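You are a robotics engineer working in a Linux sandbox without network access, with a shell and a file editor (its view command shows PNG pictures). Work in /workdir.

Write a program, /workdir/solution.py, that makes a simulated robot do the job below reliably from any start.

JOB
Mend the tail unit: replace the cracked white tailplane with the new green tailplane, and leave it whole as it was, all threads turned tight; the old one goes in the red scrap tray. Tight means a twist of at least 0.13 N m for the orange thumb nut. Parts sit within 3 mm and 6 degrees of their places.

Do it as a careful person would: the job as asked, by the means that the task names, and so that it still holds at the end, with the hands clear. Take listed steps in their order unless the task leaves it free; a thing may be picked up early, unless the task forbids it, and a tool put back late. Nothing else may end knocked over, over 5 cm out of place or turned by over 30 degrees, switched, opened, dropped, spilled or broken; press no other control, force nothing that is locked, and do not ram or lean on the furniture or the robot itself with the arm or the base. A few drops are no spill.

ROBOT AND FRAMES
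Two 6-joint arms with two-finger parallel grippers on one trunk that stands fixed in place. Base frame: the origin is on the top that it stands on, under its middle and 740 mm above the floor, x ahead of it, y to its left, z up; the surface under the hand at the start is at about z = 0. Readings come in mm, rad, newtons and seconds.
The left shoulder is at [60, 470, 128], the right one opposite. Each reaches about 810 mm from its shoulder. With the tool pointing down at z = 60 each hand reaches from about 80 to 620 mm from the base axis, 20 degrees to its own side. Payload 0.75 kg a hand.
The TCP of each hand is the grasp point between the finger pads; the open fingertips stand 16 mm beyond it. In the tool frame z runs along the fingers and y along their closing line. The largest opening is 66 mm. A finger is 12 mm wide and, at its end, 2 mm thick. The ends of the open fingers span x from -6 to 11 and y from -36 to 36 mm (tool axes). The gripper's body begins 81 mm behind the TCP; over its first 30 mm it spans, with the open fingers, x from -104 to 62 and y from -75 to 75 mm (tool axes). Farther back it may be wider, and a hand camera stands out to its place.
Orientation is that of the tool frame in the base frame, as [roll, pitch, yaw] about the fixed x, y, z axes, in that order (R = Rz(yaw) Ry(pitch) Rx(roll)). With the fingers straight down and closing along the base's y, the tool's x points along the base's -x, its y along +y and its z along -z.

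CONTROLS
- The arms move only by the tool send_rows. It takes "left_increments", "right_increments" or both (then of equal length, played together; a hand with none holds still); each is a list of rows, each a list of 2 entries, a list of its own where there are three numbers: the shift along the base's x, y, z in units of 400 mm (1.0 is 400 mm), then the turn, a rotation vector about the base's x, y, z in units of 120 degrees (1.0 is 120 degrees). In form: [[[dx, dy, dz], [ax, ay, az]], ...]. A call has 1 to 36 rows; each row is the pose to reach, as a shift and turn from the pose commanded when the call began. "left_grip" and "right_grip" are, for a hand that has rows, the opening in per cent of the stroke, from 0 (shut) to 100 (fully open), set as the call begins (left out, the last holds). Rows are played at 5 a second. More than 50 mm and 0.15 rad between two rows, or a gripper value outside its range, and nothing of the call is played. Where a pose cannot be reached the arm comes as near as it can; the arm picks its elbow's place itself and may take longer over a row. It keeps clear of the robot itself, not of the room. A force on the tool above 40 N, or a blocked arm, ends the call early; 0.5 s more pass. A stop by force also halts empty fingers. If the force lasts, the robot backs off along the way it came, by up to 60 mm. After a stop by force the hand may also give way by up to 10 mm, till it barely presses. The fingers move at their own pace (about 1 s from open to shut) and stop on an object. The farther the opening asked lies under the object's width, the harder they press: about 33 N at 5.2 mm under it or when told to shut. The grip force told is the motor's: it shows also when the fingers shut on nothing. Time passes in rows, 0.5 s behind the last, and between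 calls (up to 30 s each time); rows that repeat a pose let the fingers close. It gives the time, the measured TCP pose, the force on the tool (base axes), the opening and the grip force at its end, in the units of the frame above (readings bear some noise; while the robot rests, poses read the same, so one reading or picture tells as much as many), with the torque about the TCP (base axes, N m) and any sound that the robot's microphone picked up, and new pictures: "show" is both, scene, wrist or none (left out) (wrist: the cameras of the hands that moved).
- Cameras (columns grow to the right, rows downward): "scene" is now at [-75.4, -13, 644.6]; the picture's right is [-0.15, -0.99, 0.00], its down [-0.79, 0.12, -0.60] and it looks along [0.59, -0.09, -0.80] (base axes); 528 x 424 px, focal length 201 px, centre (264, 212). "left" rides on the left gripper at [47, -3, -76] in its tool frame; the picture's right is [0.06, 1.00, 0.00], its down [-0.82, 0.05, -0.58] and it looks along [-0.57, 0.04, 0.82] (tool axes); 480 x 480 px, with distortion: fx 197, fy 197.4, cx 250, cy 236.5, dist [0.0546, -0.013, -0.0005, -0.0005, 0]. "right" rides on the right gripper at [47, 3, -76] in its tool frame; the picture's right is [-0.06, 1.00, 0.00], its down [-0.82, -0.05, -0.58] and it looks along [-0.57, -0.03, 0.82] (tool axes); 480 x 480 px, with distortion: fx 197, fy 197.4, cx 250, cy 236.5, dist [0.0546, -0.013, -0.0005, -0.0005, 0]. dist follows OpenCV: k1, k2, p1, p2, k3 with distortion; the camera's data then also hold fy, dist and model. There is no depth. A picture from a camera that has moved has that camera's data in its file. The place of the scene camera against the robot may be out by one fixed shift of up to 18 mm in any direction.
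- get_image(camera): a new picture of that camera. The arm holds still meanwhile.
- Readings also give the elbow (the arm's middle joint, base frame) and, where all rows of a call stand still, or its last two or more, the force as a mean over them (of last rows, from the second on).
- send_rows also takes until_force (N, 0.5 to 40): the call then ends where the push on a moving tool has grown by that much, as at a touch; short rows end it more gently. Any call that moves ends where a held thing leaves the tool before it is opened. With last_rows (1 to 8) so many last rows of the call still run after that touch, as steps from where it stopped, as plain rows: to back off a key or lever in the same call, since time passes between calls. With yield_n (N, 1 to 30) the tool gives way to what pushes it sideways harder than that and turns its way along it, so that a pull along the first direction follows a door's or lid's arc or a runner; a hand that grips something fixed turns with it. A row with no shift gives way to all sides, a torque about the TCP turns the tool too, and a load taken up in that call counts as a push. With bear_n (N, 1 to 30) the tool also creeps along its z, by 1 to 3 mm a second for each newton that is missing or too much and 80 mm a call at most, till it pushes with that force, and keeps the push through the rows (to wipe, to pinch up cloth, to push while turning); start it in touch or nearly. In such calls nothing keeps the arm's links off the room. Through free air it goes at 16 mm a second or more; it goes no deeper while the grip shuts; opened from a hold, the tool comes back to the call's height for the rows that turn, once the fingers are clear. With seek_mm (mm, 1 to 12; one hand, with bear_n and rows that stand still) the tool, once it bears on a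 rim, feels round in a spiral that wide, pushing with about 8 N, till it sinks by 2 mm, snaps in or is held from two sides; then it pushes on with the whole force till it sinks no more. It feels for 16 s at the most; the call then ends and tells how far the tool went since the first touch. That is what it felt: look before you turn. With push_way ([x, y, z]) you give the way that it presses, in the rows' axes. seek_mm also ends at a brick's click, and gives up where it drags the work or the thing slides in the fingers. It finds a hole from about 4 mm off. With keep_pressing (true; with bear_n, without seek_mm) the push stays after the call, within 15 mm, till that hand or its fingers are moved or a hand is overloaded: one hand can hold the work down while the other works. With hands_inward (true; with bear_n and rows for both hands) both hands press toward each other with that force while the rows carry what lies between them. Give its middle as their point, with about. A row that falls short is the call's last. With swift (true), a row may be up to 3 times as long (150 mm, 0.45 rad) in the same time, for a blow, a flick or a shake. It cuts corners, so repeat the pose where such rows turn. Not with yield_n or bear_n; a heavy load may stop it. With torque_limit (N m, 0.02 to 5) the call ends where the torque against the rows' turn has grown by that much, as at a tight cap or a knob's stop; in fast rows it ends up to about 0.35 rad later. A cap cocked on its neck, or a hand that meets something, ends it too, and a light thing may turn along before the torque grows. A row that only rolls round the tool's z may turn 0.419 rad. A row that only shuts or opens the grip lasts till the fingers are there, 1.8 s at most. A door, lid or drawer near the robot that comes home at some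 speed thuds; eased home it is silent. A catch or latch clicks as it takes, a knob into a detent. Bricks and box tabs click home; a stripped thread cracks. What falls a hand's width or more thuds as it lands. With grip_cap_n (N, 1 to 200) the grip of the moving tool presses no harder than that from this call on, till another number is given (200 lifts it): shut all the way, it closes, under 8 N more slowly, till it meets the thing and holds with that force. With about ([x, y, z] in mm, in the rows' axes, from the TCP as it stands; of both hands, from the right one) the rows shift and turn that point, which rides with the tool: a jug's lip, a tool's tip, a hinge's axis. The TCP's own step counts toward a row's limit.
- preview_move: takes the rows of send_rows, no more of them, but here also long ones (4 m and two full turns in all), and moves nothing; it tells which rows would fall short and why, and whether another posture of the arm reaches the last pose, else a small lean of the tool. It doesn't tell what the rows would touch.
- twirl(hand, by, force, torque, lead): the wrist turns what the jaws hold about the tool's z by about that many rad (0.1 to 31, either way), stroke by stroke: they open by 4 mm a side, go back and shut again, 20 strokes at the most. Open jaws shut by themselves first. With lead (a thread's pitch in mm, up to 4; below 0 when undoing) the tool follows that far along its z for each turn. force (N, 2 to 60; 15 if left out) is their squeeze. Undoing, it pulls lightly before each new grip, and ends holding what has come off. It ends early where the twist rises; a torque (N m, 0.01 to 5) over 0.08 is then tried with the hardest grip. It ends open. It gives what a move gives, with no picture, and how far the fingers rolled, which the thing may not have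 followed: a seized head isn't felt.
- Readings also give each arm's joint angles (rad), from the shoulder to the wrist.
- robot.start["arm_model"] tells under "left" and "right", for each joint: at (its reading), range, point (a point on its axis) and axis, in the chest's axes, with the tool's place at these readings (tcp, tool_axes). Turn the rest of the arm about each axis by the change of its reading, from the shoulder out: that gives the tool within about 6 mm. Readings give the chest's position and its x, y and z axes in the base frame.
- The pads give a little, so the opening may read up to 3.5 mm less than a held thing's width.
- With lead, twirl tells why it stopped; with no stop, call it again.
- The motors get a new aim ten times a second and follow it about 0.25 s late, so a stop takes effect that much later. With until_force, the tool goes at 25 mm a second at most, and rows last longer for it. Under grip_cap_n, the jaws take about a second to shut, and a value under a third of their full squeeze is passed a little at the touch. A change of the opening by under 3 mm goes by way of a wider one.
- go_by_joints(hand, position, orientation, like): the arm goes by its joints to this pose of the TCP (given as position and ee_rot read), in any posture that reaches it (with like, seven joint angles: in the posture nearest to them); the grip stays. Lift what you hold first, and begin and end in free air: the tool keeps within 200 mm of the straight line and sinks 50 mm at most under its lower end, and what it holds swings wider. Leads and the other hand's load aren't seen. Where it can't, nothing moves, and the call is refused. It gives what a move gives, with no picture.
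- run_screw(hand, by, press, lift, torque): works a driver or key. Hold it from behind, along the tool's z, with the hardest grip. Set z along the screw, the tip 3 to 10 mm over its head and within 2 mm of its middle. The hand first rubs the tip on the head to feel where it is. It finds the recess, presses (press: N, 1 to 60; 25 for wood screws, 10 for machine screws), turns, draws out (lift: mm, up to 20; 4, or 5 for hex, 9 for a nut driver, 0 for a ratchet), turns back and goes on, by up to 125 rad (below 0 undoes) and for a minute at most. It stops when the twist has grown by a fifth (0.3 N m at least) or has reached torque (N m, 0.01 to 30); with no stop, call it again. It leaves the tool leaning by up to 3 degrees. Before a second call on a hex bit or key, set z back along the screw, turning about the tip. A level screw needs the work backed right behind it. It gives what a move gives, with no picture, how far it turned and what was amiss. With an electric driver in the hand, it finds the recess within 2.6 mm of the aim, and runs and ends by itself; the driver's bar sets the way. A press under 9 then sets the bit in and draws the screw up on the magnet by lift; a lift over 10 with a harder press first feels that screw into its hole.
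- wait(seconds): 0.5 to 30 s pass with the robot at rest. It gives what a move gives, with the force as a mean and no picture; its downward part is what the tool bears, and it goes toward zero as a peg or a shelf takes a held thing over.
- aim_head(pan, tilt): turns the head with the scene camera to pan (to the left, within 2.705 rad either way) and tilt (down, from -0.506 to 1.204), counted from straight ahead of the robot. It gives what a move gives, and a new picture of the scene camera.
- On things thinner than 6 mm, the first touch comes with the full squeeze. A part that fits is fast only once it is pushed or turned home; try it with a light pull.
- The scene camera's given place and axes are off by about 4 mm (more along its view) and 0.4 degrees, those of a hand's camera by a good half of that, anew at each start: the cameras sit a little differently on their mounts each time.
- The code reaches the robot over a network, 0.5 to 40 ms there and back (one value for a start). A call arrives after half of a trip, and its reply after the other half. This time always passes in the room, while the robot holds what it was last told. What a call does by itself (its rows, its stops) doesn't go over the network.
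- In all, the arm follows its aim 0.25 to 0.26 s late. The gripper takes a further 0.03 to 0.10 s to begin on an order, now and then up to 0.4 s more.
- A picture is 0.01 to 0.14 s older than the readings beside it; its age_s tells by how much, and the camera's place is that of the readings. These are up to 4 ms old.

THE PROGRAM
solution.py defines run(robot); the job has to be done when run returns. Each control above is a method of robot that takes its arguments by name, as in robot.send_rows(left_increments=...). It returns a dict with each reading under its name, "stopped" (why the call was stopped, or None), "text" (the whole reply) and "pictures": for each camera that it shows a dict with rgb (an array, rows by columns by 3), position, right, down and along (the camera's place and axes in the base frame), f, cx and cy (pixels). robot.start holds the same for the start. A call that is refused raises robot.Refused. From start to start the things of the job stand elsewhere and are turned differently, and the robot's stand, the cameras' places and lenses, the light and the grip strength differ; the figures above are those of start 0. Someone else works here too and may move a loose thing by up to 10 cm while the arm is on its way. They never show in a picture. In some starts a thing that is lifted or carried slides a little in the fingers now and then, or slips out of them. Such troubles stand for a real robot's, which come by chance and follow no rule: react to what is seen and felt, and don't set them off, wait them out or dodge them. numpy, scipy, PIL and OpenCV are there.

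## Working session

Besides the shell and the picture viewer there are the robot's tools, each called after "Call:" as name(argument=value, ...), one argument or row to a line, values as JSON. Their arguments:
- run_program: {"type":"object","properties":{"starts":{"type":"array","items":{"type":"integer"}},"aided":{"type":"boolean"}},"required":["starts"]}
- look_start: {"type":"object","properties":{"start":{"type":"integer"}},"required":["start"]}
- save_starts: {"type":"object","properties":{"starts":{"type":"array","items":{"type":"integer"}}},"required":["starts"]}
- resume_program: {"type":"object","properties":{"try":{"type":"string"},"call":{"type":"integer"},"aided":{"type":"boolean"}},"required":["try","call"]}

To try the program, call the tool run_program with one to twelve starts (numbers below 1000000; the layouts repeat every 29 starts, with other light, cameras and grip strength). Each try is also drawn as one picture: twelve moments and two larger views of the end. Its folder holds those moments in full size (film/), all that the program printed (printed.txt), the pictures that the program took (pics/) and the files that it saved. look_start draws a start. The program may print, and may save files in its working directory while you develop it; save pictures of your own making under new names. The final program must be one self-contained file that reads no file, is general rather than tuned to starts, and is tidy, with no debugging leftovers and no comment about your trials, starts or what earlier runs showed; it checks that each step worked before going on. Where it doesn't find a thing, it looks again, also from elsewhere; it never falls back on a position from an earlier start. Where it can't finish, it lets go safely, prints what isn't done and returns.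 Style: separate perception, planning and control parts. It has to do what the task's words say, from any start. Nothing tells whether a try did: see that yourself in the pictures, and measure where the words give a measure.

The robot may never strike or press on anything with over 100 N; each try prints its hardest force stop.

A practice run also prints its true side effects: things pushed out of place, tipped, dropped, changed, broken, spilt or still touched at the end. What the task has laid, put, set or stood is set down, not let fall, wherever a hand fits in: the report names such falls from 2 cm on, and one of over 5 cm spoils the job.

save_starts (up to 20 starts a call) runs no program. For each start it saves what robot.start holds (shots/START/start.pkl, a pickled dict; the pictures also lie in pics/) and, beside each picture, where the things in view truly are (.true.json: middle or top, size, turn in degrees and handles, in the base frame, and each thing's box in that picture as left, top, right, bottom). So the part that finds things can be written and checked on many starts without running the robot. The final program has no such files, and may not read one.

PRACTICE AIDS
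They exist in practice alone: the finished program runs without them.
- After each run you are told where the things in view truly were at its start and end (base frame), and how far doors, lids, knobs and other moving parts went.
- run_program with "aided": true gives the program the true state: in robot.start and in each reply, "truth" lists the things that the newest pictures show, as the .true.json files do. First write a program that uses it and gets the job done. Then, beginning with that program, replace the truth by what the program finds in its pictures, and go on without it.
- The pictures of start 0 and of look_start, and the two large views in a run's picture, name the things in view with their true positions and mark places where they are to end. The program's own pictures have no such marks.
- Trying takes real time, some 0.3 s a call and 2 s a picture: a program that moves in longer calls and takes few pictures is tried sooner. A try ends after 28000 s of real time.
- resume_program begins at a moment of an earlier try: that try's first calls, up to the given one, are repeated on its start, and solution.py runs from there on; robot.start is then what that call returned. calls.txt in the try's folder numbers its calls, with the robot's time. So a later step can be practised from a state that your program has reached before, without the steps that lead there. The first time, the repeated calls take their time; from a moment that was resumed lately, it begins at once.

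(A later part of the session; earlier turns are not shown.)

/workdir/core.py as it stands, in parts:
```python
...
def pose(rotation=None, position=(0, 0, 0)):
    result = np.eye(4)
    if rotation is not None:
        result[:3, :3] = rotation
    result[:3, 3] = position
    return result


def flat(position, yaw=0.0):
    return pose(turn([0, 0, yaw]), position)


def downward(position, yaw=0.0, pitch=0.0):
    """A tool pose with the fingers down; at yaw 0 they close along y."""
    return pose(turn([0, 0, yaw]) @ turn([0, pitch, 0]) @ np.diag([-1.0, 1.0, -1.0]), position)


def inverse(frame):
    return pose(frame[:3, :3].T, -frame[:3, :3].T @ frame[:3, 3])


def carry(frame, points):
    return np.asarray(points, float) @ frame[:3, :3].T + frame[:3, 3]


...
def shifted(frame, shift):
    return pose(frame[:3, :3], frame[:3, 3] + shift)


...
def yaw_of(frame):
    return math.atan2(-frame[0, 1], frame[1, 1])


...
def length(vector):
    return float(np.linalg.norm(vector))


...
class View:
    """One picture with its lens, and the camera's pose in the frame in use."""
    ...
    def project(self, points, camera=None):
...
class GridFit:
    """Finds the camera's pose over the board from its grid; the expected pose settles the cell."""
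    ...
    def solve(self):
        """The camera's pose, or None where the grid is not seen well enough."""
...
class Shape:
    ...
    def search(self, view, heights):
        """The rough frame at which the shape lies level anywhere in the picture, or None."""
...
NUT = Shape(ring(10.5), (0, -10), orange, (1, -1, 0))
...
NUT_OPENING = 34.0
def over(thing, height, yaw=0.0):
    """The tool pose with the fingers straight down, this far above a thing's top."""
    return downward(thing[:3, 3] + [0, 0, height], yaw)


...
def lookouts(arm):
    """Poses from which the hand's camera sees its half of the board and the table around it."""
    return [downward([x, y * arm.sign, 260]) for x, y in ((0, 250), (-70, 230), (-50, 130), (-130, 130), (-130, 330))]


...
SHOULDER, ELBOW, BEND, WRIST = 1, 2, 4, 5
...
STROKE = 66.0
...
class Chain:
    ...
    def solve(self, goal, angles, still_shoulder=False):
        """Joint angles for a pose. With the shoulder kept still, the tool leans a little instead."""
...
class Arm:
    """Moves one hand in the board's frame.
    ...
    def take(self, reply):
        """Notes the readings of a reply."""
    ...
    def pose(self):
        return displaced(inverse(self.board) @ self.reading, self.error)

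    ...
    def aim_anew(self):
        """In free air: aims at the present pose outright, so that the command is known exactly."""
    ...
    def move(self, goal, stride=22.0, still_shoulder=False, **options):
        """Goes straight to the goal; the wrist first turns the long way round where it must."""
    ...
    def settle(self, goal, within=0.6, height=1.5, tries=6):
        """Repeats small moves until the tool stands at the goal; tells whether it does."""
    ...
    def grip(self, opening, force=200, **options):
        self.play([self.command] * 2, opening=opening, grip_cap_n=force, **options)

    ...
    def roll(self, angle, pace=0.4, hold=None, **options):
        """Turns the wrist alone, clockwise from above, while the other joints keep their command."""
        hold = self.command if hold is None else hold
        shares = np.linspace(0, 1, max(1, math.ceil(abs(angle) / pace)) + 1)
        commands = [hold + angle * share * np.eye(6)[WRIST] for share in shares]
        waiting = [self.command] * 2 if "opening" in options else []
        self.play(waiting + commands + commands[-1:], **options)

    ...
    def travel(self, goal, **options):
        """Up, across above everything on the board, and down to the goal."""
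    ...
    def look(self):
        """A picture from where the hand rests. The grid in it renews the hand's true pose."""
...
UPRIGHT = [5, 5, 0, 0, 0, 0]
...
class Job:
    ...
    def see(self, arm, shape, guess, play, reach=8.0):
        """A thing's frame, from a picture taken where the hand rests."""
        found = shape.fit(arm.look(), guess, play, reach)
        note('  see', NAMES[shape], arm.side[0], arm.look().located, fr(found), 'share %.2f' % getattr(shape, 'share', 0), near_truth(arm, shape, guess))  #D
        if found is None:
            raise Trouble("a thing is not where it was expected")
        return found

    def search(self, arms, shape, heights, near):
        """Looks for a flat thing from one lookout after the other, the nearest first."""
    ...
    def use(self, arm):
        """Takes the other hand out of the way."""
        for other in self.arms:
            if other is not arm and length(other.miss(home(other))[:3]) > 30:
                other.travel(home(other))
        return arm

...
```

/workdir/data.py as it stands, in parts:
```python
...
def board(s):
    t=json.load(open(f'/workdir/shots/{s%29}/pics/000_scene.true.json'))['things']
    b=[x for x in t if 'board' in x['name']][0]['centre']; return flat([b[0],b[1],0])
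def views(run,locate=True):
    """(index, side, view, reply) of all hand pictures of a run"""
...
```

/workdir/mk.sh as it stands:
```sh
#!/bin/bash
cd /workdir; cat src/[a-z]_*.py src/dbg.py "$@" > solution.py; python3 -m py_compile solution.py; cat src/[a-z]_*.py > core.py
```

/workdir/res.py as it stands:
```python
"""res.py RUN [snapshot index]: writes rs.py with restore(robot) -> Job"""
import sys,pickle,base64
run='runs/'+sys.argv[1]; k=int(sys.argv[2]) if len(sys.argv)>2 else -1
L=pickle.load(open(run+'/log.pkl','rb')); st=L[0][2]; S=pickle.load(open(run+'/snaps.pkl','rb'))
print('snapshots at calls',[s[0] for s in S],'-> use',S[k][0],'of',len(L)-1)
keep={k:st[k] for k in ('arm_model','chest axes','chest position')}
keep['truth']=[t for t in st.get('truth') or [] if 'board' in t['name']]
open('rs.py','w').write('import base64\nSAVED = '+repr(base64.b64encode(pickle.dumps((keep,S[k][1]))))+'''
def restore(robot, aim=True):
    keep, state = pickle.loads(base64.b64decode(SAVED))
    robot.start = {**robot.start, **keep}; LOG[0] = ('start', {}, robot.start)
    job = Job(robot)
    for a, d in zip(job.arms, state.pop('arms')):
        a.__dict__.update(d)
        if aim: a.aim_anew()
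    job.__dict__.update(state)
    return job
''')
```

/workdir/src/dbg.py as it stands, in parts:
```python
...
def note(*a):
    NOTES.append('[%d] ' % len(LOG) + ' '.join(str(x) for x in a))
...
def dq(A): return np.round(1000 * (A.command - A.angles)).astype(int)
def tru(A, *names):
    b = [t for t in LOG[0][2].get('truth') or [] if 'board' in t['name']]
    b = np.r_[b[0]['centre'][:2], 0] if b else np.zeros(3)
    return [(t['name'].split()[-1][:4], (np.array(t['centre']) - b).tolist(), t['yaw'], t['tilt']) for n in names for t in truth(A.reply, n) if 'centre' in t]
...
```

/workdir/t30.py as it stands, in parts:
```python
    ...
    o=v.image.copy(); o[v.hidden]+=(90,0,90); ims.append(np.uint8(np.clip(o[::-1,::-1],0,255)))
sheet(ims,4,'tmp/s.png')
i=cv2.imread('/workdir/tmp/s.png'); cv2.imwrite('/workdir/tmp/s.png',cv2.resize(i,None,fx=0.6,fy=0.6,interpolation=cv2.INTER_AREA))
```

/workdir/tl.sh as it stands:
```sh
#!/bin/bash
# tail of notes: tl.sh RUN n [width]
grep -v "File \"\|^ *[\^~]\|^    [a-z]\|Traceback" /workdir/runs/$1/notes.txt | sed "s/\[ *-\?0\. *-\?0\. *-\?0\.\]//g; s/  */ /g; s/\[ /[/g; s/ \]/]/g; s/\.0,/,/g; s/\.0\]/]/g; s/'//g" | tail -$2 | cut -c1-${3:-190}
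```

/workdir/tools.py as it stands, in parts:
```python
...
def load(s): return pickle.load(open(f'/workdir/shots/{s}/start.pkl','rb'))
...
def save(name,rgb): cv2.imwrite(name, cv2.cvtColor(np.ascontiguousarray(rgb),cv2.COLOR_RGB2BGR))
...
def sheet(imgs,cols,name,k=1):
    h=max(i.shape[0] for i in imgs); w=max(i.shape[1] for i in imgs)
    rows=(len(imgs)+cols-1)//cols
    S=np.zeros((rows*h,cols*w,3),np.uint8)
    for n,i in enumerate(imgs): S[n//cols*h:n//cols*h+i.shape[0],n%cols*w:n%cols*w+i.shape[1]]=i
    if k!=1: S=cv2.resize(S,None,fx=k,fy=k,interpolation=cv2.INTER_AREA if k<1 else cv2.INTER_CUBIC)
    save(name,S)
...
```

```bash
cd /workdir && ./tl.sh 020_start2 100 110
```

```text
[5] see nut l True [-17.77 24.31 100.38] share 1.00 ([-18, 25, 93], -90, 0)
[8] wrist -69.9 Mz 0.0 lag 3 w 19.8 z 104.7 nut -90.0 boom -90.0 
[9] wrist -70.8 Mz -0.25 lag -20 w 19.8 z 104.7 nut -90.0 boom -90.0 
[10] wrist -73.0 Mz -0.18 lag -23 w 19.8 z 104.6 nut -89.0 boom -90.0 
[11] wrist -75.9 Mz -0.13 lag -11 w 19.8 z 104.6 nut -88.0 boom -90.0 
[12] wrist -78.0 Mz -0.12 lag -15 w 19.7 z 104.6 nut -88.0 boom -90.0 
[13] wrist -80.1 Mz -0.11 lag -18 w 19.5 z 104.5 nut -87.0 boom -90.0 
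[14] wrist -82.7 Mz -0.13 lag -14 w 19.5 z 104.6 nut -87.0 boom -90.0 
[15] wrist -85.3 Mz -0.09 lag -7 w 19.4 z 104.5 nut -86.0 boom -90.0 
[16] wrist -87.5 Mz -0.05 lag -10 w 19.2 z 104.5 nut -86.0 boom -90.0 
[17] wrist -90.2 Mz 0.03 lag -2 w 18.9 z 104.4 nut -86.0 boom -90.0 
[18] wrist -92.1 Mz -0.1 lag -8 w 18.6 z 104.3 nut -86.0 boom -90.0 
[19] wrist -94.1 Mz -0.13 lag -15 w 18.6 z 104.3 nut -86.0 boom -90.0 
[20] wrist -96.1 Mz -0.13 lag -19 w 18.4 z 104.2 nut -85.0 boom -90.0 
[21] wrist -98.3 Mz -0.18 lag -20 w 18.4 z 104.2 nut -84.0 boom -90.0 
[22] wrist -100.7 Mz -0.15 lag -18 w 18.4 z 104.2 nut -82.0 boom -90.0 
[23] wrist -112.5 Mz -0.09 lag -13 w 18.4 z 104.2 nut -70.0 boom -90.0 
[24] wrist -124.0 Mz -0.08 lag -13 w 18.4 z 104.2 nut -58.0 boom -90.0 
[25] wrist -136.0 Mz -0.03 lag -4 w 18.4 z 104.2 nut -47.0 boom -90.0 
[25] tighten
[26] wrist -128.0 Mz 0.07 lag 8 w 18.4 z 104.2 nut -54.0 boom -90.0 
[27] wrist -119.3 Mz 0.05 lag 6 w 18.4 z 104.1 nut -63.0 boom -90.0 
[28] wrist -110.9 Mz 0.11 lag 9 w 18.4 z 104.1 nut -71.0 boom -90.0 
[29] wrist -108.7 Mz 0.1 lag 11 w 18.4 z 104.1 nut -74.0 boom -90.0 
[30] wrist -106.6 Mz 0.14 lag 13 w 18.4 z 104.0 nut -76.0 boom -90.0 
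[31] wrist -104.2 Mz 0.15 lag 13 w 18.4 z 104.0 nut -78.0 boom -90.0 
[32] wrist -102.3 Mz 0.2 lag 18 w 18.4 z 104.0 nut -79.0 boom -90.0 
[33] wrist -99.9 Mz 0.22 lag 17 w 18.4 z 103.9 nut -82.0 boom -90.0 
[34] wrist -97.7 Mz 0.18 lag 18 w 18.4 z 103.9 nut -83.0 boom -90.0 
[35] wrist -95.4 Mz 0.2 lag 18 w 18.4 z 103.9 nut -85.0 boom -90.0 
[36] wrist -92.9 Mz 0.22 lag 14 w 18.4 z 103.8 nut -88.0 boom -90.0 
[37] wrist -91.0 Mz 0.29 lag 21 w 18.6 z 103.8 nut -89.0 boom -91.0 
[37] regrip
[38] see nut l True [-17.85 23.77 100.38] share 0.96 ([-17, 24, 93], -89, 0)
[42] wrist -90.7 Mz -0.04 lag -4 w 18.6 z 106.9 nut -89.0 boom -91.0 
[43] wrist -90.3 Mz 0.24 lag 18 w 18.6 z 106.9 nut -90.0 boom -91.0 
[44] wrist -88.7 Mz 0.22 lag 21 w 18.6 z 106.9 nut -91.0 boom -91.0 
[45] wrist -86.9 Mz 0.22 lag 20 w 18.6 z 106.9 nut -93.0 boom -91.0 
[46] wrist -85.0 Mz 0.23 lag 16 w 18.6 z 106.9 nut -94.0 boom -91.0 
[47] wrist -83.5 Mz 0.22 lag 20 w 18.6 z 107.0 nut -95.0 boom -91.0 
[48] wrist -82.1 Mz 0.29 lag 26 w 18.6 z 106.9 nut -97.0 boom -91.0 
[49] wrist -80.4 Mz 0.31 lag 25 w 18.6 z 107.0 nut -98.0 boom -91.0 
[50] wrist -78.6 Mz 0.34 lag 24 w 18.6 z 107.0 nut -99.0 boom -92.0 
[51] wrist -77.0 Mz 0.31 lag 26 w 18.6 z 107.0 nut -100.0 boom -92.0 
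[52] wrist -75.4 Mz 0.32 lag 29 w 18.6 z 107.1 nut -102.0 boom -92.0 
[53] wrist -73.6 Mz 0.4 lag 28 w 18.7 z 107.1 nut -103.0 boom -92.0 
[54] wrist -71.9 Mz 0.38 lag 27 w 18.7 z 107.1 nut -104.0 boom -92.0 
[55] wrist -70.4 Mz 0.38 lag 31 w 18.9 z 107.1 nut -105.0 boom -92.0 
[56] wrist -68.1 Mz 0.33 lag 21 w 18.9 z 107.1 nut -106.0 boom -92.0 
[57] wrist -66.8 Mz 0.4 lag 28 w 19.0 z 107.2 nut -107.0 boom -92.0 
[58] wrist -64.9 Mz 0.38 lag 25 w 19.0 z 107.1 nut -108.0 boom -92.0 
[59] wrist -63.4 Mz 0.33 lag 29 w 19.0 z 107.1 nut -108.0 boom -92.0 
[60] wrist -61.7 Mz 0.37 lag 29 w 19.2 z 107.1 nut -109.0 boom -92.0 
[61] wrist -59.7 Mz 0.34 lag 25 w 19.4 z 107.1 nut -110.0 boom -92.0 
[62] wrist -57.7 Mz 0.32 lag 20 w 19.4 z 107.1 nut -111.0 boom -93.0 
[63] wrist -56.4 Mz 0.39 lag 27 w 19.4 z 107.1 nut -111.0 boom -93.0 
[64] wrist -54.4 Mz 0.26 lag 21 w 19.4 z 107.2 nut -112.0 boom -93.0 
[65] wrist -52.6 Mz 0.33 lag 21 w 19.5 z 107.2 nut -112.0 boom -93.0 
[66] wrist -50.8 Mz 0.31 lag 19 w 19.5 z 107.2 nut -113.0 boom -93.0 
[66] regrip
[67] see nut l True [-15.92 22.22 100.38] share 1.00 ([-15, 22, 93], -113, 0)
[70] wrist -49.4 Mz -0.06 lag -2 w 19.8 z 105.4 nut -113.0 boom -93.0 
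[71] wrist -50.7 Mz -0.15 lag -19 w 19.8 z 105.4 nut -113.0 boom -93.0 
[72] wrist -53.1 Mz -0.12 lag -17 w 19.7 z 105.3 nut -113.0 boom -93.0 
[73] wrist -55.3 Mz -0.12 lag -20 w 19.5 z 105.5 nut -112.0 boom -93.0 
[74] wrist -58.0 Mz -0.1 lag -13 w 19.5 z 105.4 nut -112.0 boom -93.0 
[75] wrist -60.6 Mz -0.03 lag -7 w 19.4 z 105.4 nut -112.0 boom -93.0 
[76] wrist -62.8 Mz -0.05 lag -9 w 19.0 z 105.6 nut -112.0 boom -93.0 
[77] wrist -65.4 Mz 0.04 lag -4 w 18.9 z 105.6 nut -112.0 boom -93.0 
[78] wrist -67.4 Mz -0.08 lag -8 w 18.7 z 105.6 nut -112.0 boom -93.0 
[79] wrist -69.1 Mz -0.16 lag -19 w 18.6 z 105.3 nut -112.0 boom -93.0 
[80] wrist -70.8 Mz -0.27 lag -28 w 18.6 z 105.3 nut -111.0 boom -93.0 
[81] wrist -72.8 Mz -0.31 lag -34 w 18.6 z 105.3 nut -110.0 boom -93.0 
[82] wrist -75.3 Mz -0.37 lag -29 w 18.6 z 105.3 nut -109.0 boom -93.0 
[83] wrist -78.1 Mz -0.21 lag -20 w 18.7 z 105.6 nut -107.0 boom -92.0 
[84] wrist -80.6 Mz -0.24 lag -17 w 18.7 z 105.5 nut -104.0 boom -90.0 
[85] wrist -82.3 Mz -0.42 lag -28 w 18.7 z 105.3 nut -103.0 boom -90.0 
[86] wrist -85.1 Mz -0.28 lag -19 w 18.7 z 105.0 nut -101.0 boom -89.0 
```

```bash
cd /workdir && python3 res.py 019_start4; python3 - <<'E'
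import pickle
L=pickle.load(open('/workdir/runs/019_start4/log.pkl','rb'))
for i in range(150,len(L)):
    t=[l for l in L[i][2]['text'].split('\n') if not l.startswith(('left_','right_','chest','head','clock','truth'))]
    if any('sound' in x or 'crack' in x or 'click' in x for x in t): print(i+1,t)
print([l[:100] for l in L[226][2]['text'].split('\n') if not l.startswith(('left_','right_','chest','head','clock','truth'))])
print([(i+1,L[i][2]['left_force'][2]) for i in range(190,234,3)])
E
cat > exp10.py <<'E'
def experiment(robot):
    job = restore(robot); arm = job.arms[0]; n = 0
    def grab():
        nut = job.see(arm, NUT, job.nuts[n], UPRIGHT)
        goal = over(nut, 5.5, yaw_of(arm.pose)); arm.move(goal, stride=5); arm.settle(goal, 0.6, 0.8); arm.grip(0, look=True)
        return goal
    def step(a, look=True):
        arm.roll(a, pace=abs(a) / 3, look=look)
        t = [x for x in tru(arm, 'nut') if x[1][2] > 80]; b = tru(arm, 'boom')
        note('wrist %.1f' % math.degrees(arm.angles[WRIST]), 'Mz', arm.twist, 'lag', dq(arm)[WRIST], 'w', arm.opening, 'z %.1f' % arm.pose[2, 3], 'nut', t[0][2] if t else None, 'boom', b[0][2] if b else None)
    arm.travel(over(job.nuts[n], 40, -1.5), look=True)
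    grab(); step(0.001)
    for _ in range(14):
        step(-0.06)
    for _ in range(12):
        step(-0.15)
    note('tighten')
    for _ in range(30):
        step(0.12)
        if arm.twist > 0.25: break
E
./mk.sh rs.py exp10.py
```

```text
snapshots at calls [51, 97, 111, 139, 234] -> use 234 of 238
["left joints allow a turn about the tool's z of: [5.934, -0.175]"]
[(191, 1.1), (194, 9.6), (197, 8.2), (200, 0.8), (203, 9.0), (206, 11.5), (209, 3.7), (212, 11.5), (215, 0.3), (218, 7.5), (221, 1.7), (224, 9.4), (227, 2.2), (230, 8.8), (233, 9.9)]
```

Call:
resume_program(
  try="runs/019_start4",
  call=234,
  aided=true,
)

```text
start 4: the program ran to its end; ended at 550 s after 38 calls; force stops 0; side effects: tail nut is still touched; picture: runs/021_start4/film.png
truly, at the start (base frame, mm): new green tailplane middle [395.0, 300.0, 33.0], turned -90.0 degrees; orange thumb nut middle [320.0, 76.0, 93.0], turned -90.0 degrees; orange thumb nut middle [320.0, 24.0, 93.0], turned -90.0 degrees; cracked white tailplane middle [320.0, 50.0, 82.0], turned -90.0 degrees; tail scrap top [415.0, -185.0, 13.0], turned -90.0 degrees; tail boom middle [326.0, 50.0, 78.0], turned -90.0 degrees; red scrap tray middle [415.0, -185.0, 24.0], turned -90.0 degrees; tail repair board middle [340.0, 50.0, 15.0], turned -90.0 degrees; tail leaflet middle [599.0, 86.0, 133.0], turned -90.0 degrees
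truly, at the end (base frame, mm): new green tailplane middle [296.0, 40.0, 83.0], turned -26.0 degrees; orange thumb nut middle [306.0, 311.0, 16.0], turned -75.0 degrees; orange thumb nut middle [319.0, 27.0, 93.0], turned -113.0 degrees; cracked white tailplane middle [415.0, -185.0, 17.0], turned -90.0 degrees; tail scrap top [416.0, -185.0, 13.0], turned -90.0 degrees; tail boom middle [299.0, 45.0, 78.0], turned -27.0 degrees; tail repair board middle [340.0, 50.0, 15.0], turned -90.0 degrees; red scrap tray middle [416.0, -185.0, 24.0], turned -90.0 degrees; tail leaflet middle [599.0, 86.0, 133.0], turned -90.0 degrees
```

```bash
cd /workdir && ./tl.sh 021_start4 100 110
```

```text
[7] see nut l True [-15.01 -23.42 100.] share 1.00 ([-15, -23, 93], 171, 0)
[10] wrist 27.7 Mz 0.14 lag 4 w 19.2 z 104.4 nut 171.0 boom -95.0
[11] wrist 24.4 Mz 0.0 lag 0 w 18.6 z 104.3 nut 171.0 boom -95.0
[12] wrist 21.6 Mz -0.08 lag -11 w 18.6 z 104.2 nut 171.0 boom -95.0
[13] wrist 18.6 Mz -0.22 lag -17 w 18.3 z 104.2 nut 171.0 boom -95.0
[14] wrist 15.3 Mz -0.33 lag -21 w 18.6 z 104.2 nut 172.0 boom -95.0
[15] wrist 12.4 Mz -0.44 lag -30 w 18.6 z 104.1 nut 172.0 boom -95.0
[16] wrist 9.1 Mz -0.41 lag -31 w 18.9 z 103.9 nut 173.0 boom -95.0
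[17] wrist 5.6 Mz -0.41 lag -31 w 19.2 z 103.8 nut 173.0 boom -95.0
[18] wrist 2.0 Mz -0.33 lag -29 w 19.5 z 103.6 nut 174.0 boom -94.0
[19] wrist -1.8 Mz -0.18 lag -22 w 19.5 z 103.6 nut 176.0 boom -93.0
[20] wrist -5.1 Mz -0.29 lag -25 w 19.5 z 103.5 nut 178.0 boom -91.0
[21] wrist -9.0 Mz -0.19 lag -16 w 19.5 z 103.4 nut -178.0 boom -88.0
[22] wrist -12.2 Mz -0.21 lag -20 w 19.5 z 103.2 nut -176.0 boom -85.0
[23] wrist -15.8 Mz -0.19 lag -18 w 19.5 z 103.1 nut -173.0 boom -82.0
[24] wrist -19.2 Mz -0.18 lag -17 w 19.5 z 103.2 nut -170.0 boom -80.0
[25] wrist -28.1 Mz -0.17 lag -12 w 19.5 z 102.8 nut -161.0 boom -71.0
[26] wrist -36.3 Mz -0.18 lag -19 w 19.5 z 102.8 nut -153.0 boom -64.0
[27] wrist -44.8 Mz -0.27 lag -22 w 19.5 z 102.9 nut -146.0 boom -56.0
[28] wrist -53.4 Mz -0.19 lag -21 w 19.5 z 103.0 nut -140.0 boom -51.0
[29] wrist -62.1 Mz -0.27 lag -20 w 19.2 z 102.9 nut -134.0 boom -45.0
[30] wrist -70.2 Mz -0.41 lag -28 w 19.2 z 102.9 nut -127.0 boom -38.0
[31] wrist -78.9 Mz -0.29 lag -27 w 19.2 z 102.9 nut -119.0 boom -31.0
[32] wrist -88.1 Mz -0.19 lag -16 w 18.6 z 102.9 nut -115.0 boom -27.0
[33] wrist -96.3 Mz -0.25 lag -23 w 18.0 z 102.9 nut -114.0 boom -27.0
[34] wrist -105.4 Mz -0.16 lag -14 w 17.7 z 102.9 nut -111.0 boom -23.0
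[35] wrist -113.1 Mz -0.35 lag -30 w 17.7 z 102.9 nut -104.0 boom -17.0
[36] wrist -121.6 Mz -0.43 lag -31 w 17.4 z 102.9 nut -98.0 boom -11.0
[36] tighten
[37] wrist -117.1 Mz 0.08 lag 10 w 17.4 z 102.9 nut -102.0 boom -15.0
[38] wrist -109.7 Mz 0.02 lag 1 w 17.4 z 103.0 nut -109.0 boom -23.0
[39] wrist -104.0 Mz 0.38 lag 22 w 17.4 z 102.8 nut -113.0 boom -27.0
```

```bash
cd /workdir && cat > t32.py <<'E'
from data import *
import re
class R: pass
rows=[]
for run in sorted(glob.glob('runs/019_*')):
    L=pickle.load(open(run+'/log.pkl','rb')); S=pickle.load(open(run+'/snaps.pkl','rb'))[0][1]
    r=R(); r.start=L[0][2]; arms={}
    for k,s in enumerate(('left','right')):
        a=Arm(r,s); a.board=S['arms'][k]['board']; a.mount=S['arms'][k]['mount']; arms[s[0]]=a
    N=open(run+'/notes.txt').read().split('\n')
    for j,l in enumerate(N):
        if (' undone ' in l or ' screwed ' in l) and 'see nut' in N[j-1] and 'see nut' in N[j+1]:
            num=lambda x: np.array([float(t) for t in re.search(r'True \[(.*?)\]',x).group(1).split()])
            try: n0,n1=num(N[j-1]),num(N[j+1])
            except Exception: continue
            i0=int(N[j-1][1:N[j-1].index(']')]); i1=int(l[1:l.index(']')]); a=arms[l.split()[2]]
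            a.error=np.zeros(6); a.take(L[i0-1][2]); a.look()
            g=[i for i in range(i0,i1) if 'grip_cap_n' in L[i][1]][0]
            a.take(L[g-1][2]); pre=a.pose; a.take(L[g][2]); P=a.pose; w=a.opening; a.take(L[i1-1][2]); Q=a.pose
            rows.append(np.r_[int(run.split('start')[1]),a.sign,' undone ' in l,carry(inverse(pre),n0)[:2],carry(inverse(P),n0)[:2],(n1-n0)[:2],(Q-P)[:2,3],w,(P[:3,3]-n0)[:2]])
rows=np.array(rows); np.save('tmp/strokes.npy',rows)
E
python3 t32.py; python3 - <<'E'
import numpy as np
np.set_printoptions(precision=2,suppress=True,linewidth=160)
R=np.load('/workdir/tmp/strokes.npy'); print(len(R))
for sg in (1,-1):
  for un in (1,0):
    X=R[(R[:,1]==sg)&(R[:,2]==un)]
    d=np.linalg.norm(X[:,7:9],axis=1)
    print('arm',sg,'undo',un,len(X),'mean drift',X[:,7:9].mean(0),'sd',X[:,7:9].std(0),'e mean',X[:,3:5].mean(0),'sd',X[:,3:5].std(0))
    for lo,hi in ((-3,-0.8),(-0.8,-0.3),(-0.3,0.3),(0.3,0.8),(0.8,3)):
        m=(X[:,3]>lo)&(X[:,3]<=hi)
        if m.sum(): print('    ex',lo,hi,m.sum(),'drift',X[m,7:9].mean(0),'|d| %.2f'%d[m].mean(),'hand',X[m,9:11].mean(0))
    for nm,m in (('flat',X[:,11]<19.3),('corner',X[:,11]>=19.3)): print('   ',nm,m.sum(),'%.2f'%d[m].mean())
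E
```

```text
Traceback (most recent call last):
  File "/workdir/t32.py", line 6, in <module>
    L=pickle.load(open(run+'/log.pkl','rb')); S=pickle.load(open(run+'/snaps.pkl','rb'))[0][1]
                                                            ~~~~^^^^^^^^^^^^^^^^^^^^^^^
FileNotFoundError: [Errno 2] No such file or directory: 'runs/019_start8/snaps.pkl'
Traceback (most recent call last):
  File "<stdin>", line 3, in <module>
FileNotFoundError: [Errno 2] No such file or directory: '/workdir/tmp/strokes.npy'
```

```bash
cd /workdir && sed -i "s/^for run in sorted(glob.glob('runs\/019_\*')):/for run in [x[:-10] for x in sorted(glob.glob(sys.argv[1]+'*\/snaps.pkl'))]:/; s/^import re/import re,sys/" t32.py && python3 t32.py runs/019_; cat > t33.py <<'E'
import numpy as np
np.set_printoptions(precision=2,suppress=True,linewidth=160)
R=np.load('/workdir/tmp/strokes.npy'); print(len(R))
for sg in (1,-1):
  for un in (1,0):
    X=R[(R[:,1]==sg)&(R[:,2]==un)]
    d=np.linalg.norm(X[:,7:9],axis=1)
    print('arm',sg,'undo',un,len(X),'mean drift',X[:,7:9].mean(0),'sd',X[:,7:9].std(0),'e mean',X[:,3:5].mean(0),'sd',X[:,3:5].std(0))
    for lo,hi in ((-3,-0.8),(-0.8,-0.3),(-0.3,0.3),(0.3,0.8),(0.8,3)):
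        m=(X[:,3]>lo)&(X[:,3]<=hi)
        if m.sum(): print('    ex',lo,hi,m.sum(),'drift',X[m,7:9].mean(0),'|d| %.2f'%d[m].mean(),'hand',X[m,9:11].mean(0))
    for nm,m in (('flat',X[:,11]<19.3),('corner',X[:,11]>=19.3)): print('   ',nm,m.sum(),'%.2f'%d[m].mean())
E
python3 t33.py
```

```text
216
arm 1 undo 1 70 mean drift [0.02 0.26] sd [0.37 0.45] e mean [ 0.12 -0.16] sd [0.48 0.5 ]
    ex -3 -0.8 2 drift [0.65 0.79] |d| 1.47 hand [0.15 0.4 ]
    ex -0.8 -0.3 8 drift [0.04 0.26] |d| 0.37 hand [-0.3   0.06]
    ex -0.3 0.3 38 drift [0.05 0.18] |d| 0.39 hand [-0.14  0.03]
    ex 0.3 0.8 15 drift [-0.07  0.28] |d| 0.35 hand [0.08 0.15]
    ex 0.8 3 7 drift [-0.19  0.46] |d| 0.56 hand [0.16 0.39]
    flat 25 0.46
    corner 45 0.41
arm 1 undo 0 36 mean drift [ 0.22 -0.05] sd [0.42 0.21] e mean [ 0.   -0.33] sd [0.48 0.34]
    ex -3 -0.8 2 drift [ 0.13 -0.11] |d| 0.18 hand [0.25 0.1 ]
    ex -0.8 -0.3 7 drift [ 0.27 -0.09] |d| 0.33 hand [0.57 0.03]
    ex -0.3 0.3 18 drift [ 0.3  -0.03] |d| 0.38 hand [0.61 0.08]
    ex 0.3 0.8 7 drift [ 0.02 -0.06] |d| 0.11 hand [-0.01 -0.2 ]
    ex 0.8 3 2 drift [0.1  0.06] |d| 0.13 hand [-0.15 -0.2 ]
    flat 17 0.29
    corner 19 0.29
arm -1 undo 1 84 mean drift [ 0.21 -0.25] sd [0.65 0.39] e mean [-0.33  0.11] sd [0.55 0.51]
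    ex -3 -0.8 21 drift [ 0.61 -0.34] |d| 0.89 hand [ 1.22 -0.46]
    ex -0.8 -0.3 19 drift [ 0.29 -0.15] |d| 0.52 hand [ 0.72 -0.19]
    ex -0.3 0.3 35 drift [ 0.03 -0.19] |d| 0.36 hand [ 0.15 -0.21]
    ex 0.3 0.8 8 drift [-0.19 -0.53] |d| 0.64 hand [-0.46 -0.49]
    ex 0.8 3 1 drift [-0.19 -0.55] |d| 0.58 hand [-0.6 -0.1]
    flat 41 0.50
    corner 43 0.61
arm -1 undo 0 26 mean drift [0.06 0.08] sd [0.08 0.05] e mean [0.25 0.28] sd [0.5  0.53]
    ex -0.8 -0.3 4 drift [0.03 0.08] |d| 0.09 hand [-0.2  -0.03]
    ex -0.3 0.3 10 drift [0.03 0.09] |d| 0.11 hand [-0.03  0.3 ]
    ex 0.3 0.8 7 drift [0.07 0.06] |d| 0.10 hand [0.14 0.07]
    ex 0.8 3 5 drift [0.11 0.09] |d| 0.16 hand [ 0.3  -0.16]
    flat 12 0.09
    corner 14 0.13
```

```bash
cd /workdir && python3 res.py 019_start2 1; cat > exp11.py <<'E'
def experiment(robot):
    job = restore(robot); L, R = job.arms
    rng = np.random.default_rng(1)
    def nuts(arm): return tru(arm, 'nut')
    def hunt(arm, near):
        for place in [downward([near[0] - 30, near[1], 230])] + lookouts(arm):
            arm.travel(place, opening=STROKE, look=True); arm.look()
            t = [x for x in nuts(arm) if length(np.array(x[1])[:2] - other[:2]) > 3]
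            if t: return t[0]
    for arm, k in ((R, 0), (L, 1)):
        job.use(arm); p = job.nuts[k][:3, 3] - [0, 0, 7]; other = job.nuts[1 - k][:3, 3] if k == 0 else p0; yaw = 0.0
        for trial in range(5):
            arm.travel(downward([p[0], p[1], p[2] + 45], yaw), opening=NUT_OPENING, look=True); arm.look()
            goal = downward([p[0], p[1], max(p[2] + 11, 27)], yaw)
            arm.move(goal, stride=5); arm.settle(goal); arm.grip(0, look=True)
            note('grip', arm.opening, nuts(arm))
            spot = np.array([-40, 210 * arm.sign, rng.uniform(110, 175)])
            arm.travel(downward(spot, 0, rng.uniform(-0.15, 0.15)))
            try:
                arm.move(shifted(arm.pose, [0, 25 * arm.sign, 0]), stride=12, opening=40)
            except Trouble as e:
                note(e); arm.aim_anew()
            robot.wait(seconds=2)
            t = hunt(arm, spot); note('dropped from', spot[2], '->', t)
            if t is None: break
            p = np.array(t[1], float)
            if abs(p[0]) > 170 or abs(p[1]) > 420 or abs(p[1]) < 110 or p[0] > 5: break
            for h, y in ((110, 0), (45, 0), (45, 0.9)):
                arm.move(downward([p[0], p[1], p[2] + h], y), look=True); arm.look(); note('   view', h, y, nuts(arm))
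        if k == 0: p0 = p
E
./mk.sh rs.py exp11.py
```

```text
snapshots at calls [46, 88, 102, 131, 211, 293] -> use 88 of 295
```

Call:
resume_program(
  try="runs/019_start2",
  call=88,
  aided=true,
)

```text
start 2: the program ran to its end; ended at 375 s after 79 calls; force stops 0; side effects: none; picture: runs/022_start2/film.png
truly, at the start (base frame, mm): new green tailplane middle [295.0, 250.0, 33.0], turned -90.0 degrees; orange thumb nut middle [220.0, 26.0, 93.0], turned -90.0 degrees; orange thumb nut middle [220.0, -26.0, 93.0], turned -90.0 degrees; cracked white tailplane middle [220.0, 0.0, 82.0], turned -90.0 degrees; tail scrap top [315.0, -235.0, 13.0], turned -90.0 degrees; tail boom middle [226.0, 0.0, 78.0], turned -90.0 degrees; tail repair board middle [240.0, 0.0, 15.0], turned -90.0 degrees; tail leaflet middle [508.0, -22.0, 133.0], turned -90.0 degrees; red scrap tray middle [315.0, -235.0, 24.0], turned -90.0 degrees
truly, at the end (base frame, mm): new green tailplane middle [295.0, 250.0, 33.0], turned -90.0 degrees; orange thumb nut middle [248.0, 281.0, 16.0], turned 56.0 degrees; orange thumb nut middle [169.0, -88.0, 16.0], turned 66.0 degrees; cracked white tailplane middle [222.0, -2.0, 83.0], turned -90.0 degrees; tail scrap top [315.0, -235.0, 13.0], turned -90.0 degrees; red scrap tray middle [315.0, -235.0, 24.0], turned -90.0 degrees; tail boom middle [228.0, -2.0, 78.0], turned -90.0 degrees; tail repair board middle [240.0, 0.0, 15.0], turned -90.0 degrees; tail leaflet middle [508.0, -22.0, 133.0], turned -90.0 degrees
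```

```bash
cd /workdir && ./tl.sh 022_start2 100 150 | grep -v "view 110\|45 0.9"
```

```text
[10] grip 18.9 [(nut, [-34, 200, 16], -57, 0), (nut, [-35, -199, 16], 164, 0)]
[17] dropped from 143.26840560551668 -> (nut, [-52, -207, 19], 69, 90)
[19] view 45 0 [(nut, [-34, 200, 16], -57, 0), (nut, [-52, -207, 19], 69, 90)]
[27] grip 20.3 [(nut, [-34, 200, 16], -57, 0), (nut, [-52, -206, 19], 72, 89)]
[34] dropped from 119.37037482677619 -> (nut, [-95, -216, 19], 144, 90)
[36] view 45 0 [(nut, [-34, 200, 16], -57, 0), (nut, [-95, -216, 19], 144, 90)]
[46] grip 17.0 [(nut, [-34, 200, 16], -57, 0), (nut, [-94, -215, 19], 145, 87)]
[53] dropped from 130.26904438068155 -> (nut, [-71, -88, 16], 66, 0)
[58] grip 18.6 [(nut, [-33, 200, 17], -68, 5), (nut, [-71, -88, 16], 66, 0)]
[65] dropped from 163.8006685983287 -> (nut, [-40, 204, 16], -57, 0)
[67] view 45 0 [(nut, [-40, 204, 16], -57, 0), (nut, [-71, -88, 16], 66, 0)]
[73] grip 18.9 [(nut, [-39, 204, 16], -59, 0), (nut, [-71, -88, 16], 66, 0)]
[80] dropped from 145.72358969874887 -> (nut, [8, 281, 16], 56, 180)
```

```bash
cd /workdir && cat > t34.py <<'E'
from data import *
V=views('runs/022_start2'); ims=[]
for i,c,v,r in V:
    if i+1 in (17,18,19,20,35,36,37,66,67,80):
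        t=[x for x in r['truth'] if 'nut' in x['name']]
        p=[np.array(x['centre'])-board(2)[:3,3] for x in t]
        p=min(p,key=lambda q:length(q[:2]-v.pose[:2,3])); px=v.project(p); d=length(p-v.pose[:3,3]); h=max(12,int(197*24/d))
        crop=cv2.getRectSubPix(v.image,(2*h,2*h),tuple(map(float,px)))
        im=np.uint8(np.clip(cv2.resize(crop[::-1,::-1],(240,240),interpolation=cv2.INTER_CUBIC),0,255)); cv2.putText(im,'%d d%.0f'%(i+1,d),(3,14),0,0.5,(255,255,0),1); ims.append(im)
sheet(ims,5,'tmp/s.png')
E
python3 t34.py
```

```text
(no output)
```

View /workdir/tmp/s.png

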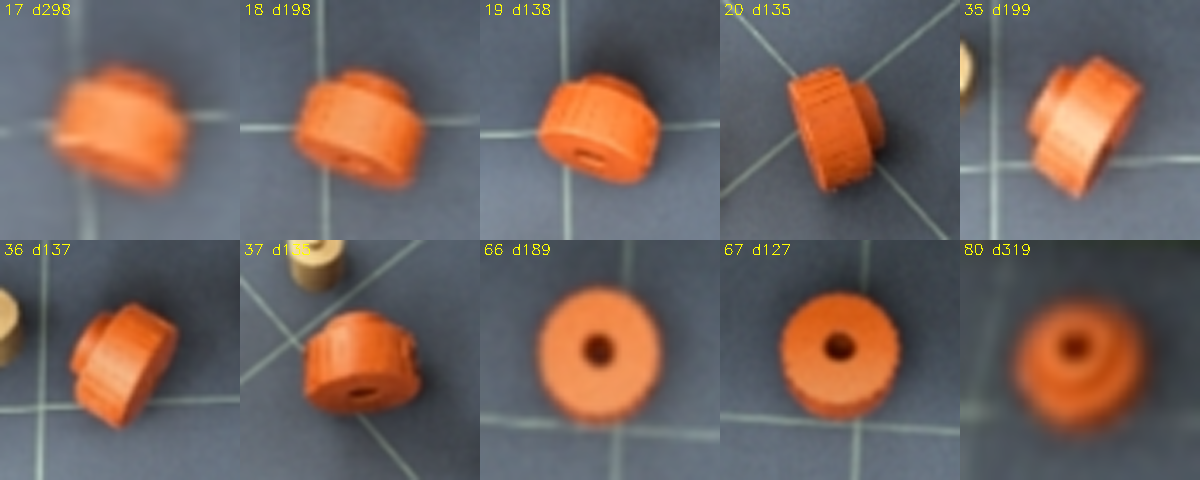

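```bash
cd /workdir && grep -h "probe" runs/019_*/notes.txt | sed 's/  */ /g; s/\[ /[/g' | awk '{print}' | sed 's/.*probe \(.\) at \[\([^]]*\)\].*yaw \([^ ]*\) miss \[\([^]]*\)\].* F \[\([^]]*\)\].* w \([^ ]*\).*/\1 w\6 miss \4/' | paste - - - ; cat > t35.py <<'E'
from data import *
L=pickle.load(open('runs/018_start9/log.pkl','rb')); print(np.round(L[0][2]['arm_model']['left']['range'],2).tolist())
ims=[]
for n in (104,107):
    v=View(L[n-1][2]['pictures']['left']); v.pose=inverse(board(9))@v.pose; v.pose=GridFit(v).solve()
    im=cv2.resize(np.uint8(np.clip(v.image*1.6,0,255)),None,fx=3,fy=3,interpolation=cv2.INTER_CUBIC)
    S=flat([-19,0,79])
    def box(x0,x1,y,z,c):
        P=v.project(carry(S,[[x0,-y,z],[x1,-y,z],[x1,y,z],[x0,y,z]])); cv2.polylines(im,[np.int32((P+0.5)*3)],True,c,1)
    box(-19,19,36.5,0,(255,255,0)); box(-80,-50,16,8,(255,0,255)); box(-115,-15,50,-64,(0,255,255)); box(-115,128,6,-8,(255,0,0))
    P=v.project(carry(S,[[68,0,-3],[128,0,-3],[128,0,68],[100,0,68]])); cv2.polylines(im,[np.int32((P+0.5)*3)],True,(255,255,255),1)
    ims.append(np.ascontiguousarray(im[::-1,::-1][660:1440,840:1440]))
sheet(ims,2,'tmp/s.png')
E
python3 t35.py
```

```text
l w51.1 miss -0.01 0.53 4.57	r w18.3 miss -0.35 -0.41 3.29	r w18.3 miss 0.1 -0.2 4.45
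l w18.3 miss -0.48 0.78 5.06	l w51.0 miss -0.63 1.4 2.55	l w51.0 miss -0.3 -0.18 5.54
l w51.1 miss 0.02 0.49 3.98	r w18.4 miss -0.38 -0.29 3.96	l w18.4 miss -0.33 1.77 3.14
l w51.0 miss -0.14 -0.31 6.91	r w18.6 miss -0.11 -0.44 3.88	l w19.2 miss -0.52 0.8 3.1 
l w19.2 miss 0. 0.07 7.36	l w51.1 miss 0.03 -0.41 7.33	l w18.3 miss -0.18 -0.41 5.88
l w51.1 miss -0.2 -0.04 4.28	r w18.3 miss -0.36 -0.65 4.45	l w18.3 miss -0.49 -0.44 5.36
l w51.0 miss -0.12 0.09 5.93	l w18.4 miss -0.62 0.07 5.3 	l w18.4 miss -0.1 -0.01 3.25
l w18.4 miss -0.08 -0.2 6.99	l w51.0 miss -0.04 -0.05 4.75	r w18.9 miss 0.56 0.26 5.32
[[-3.05, 3.05], [-1.82, 1.22], [0.0, 0.0], [0.03, 3.11], [-3.05, 3.05], [-1.83, 2.2], [-3.05, 3.05]]
```

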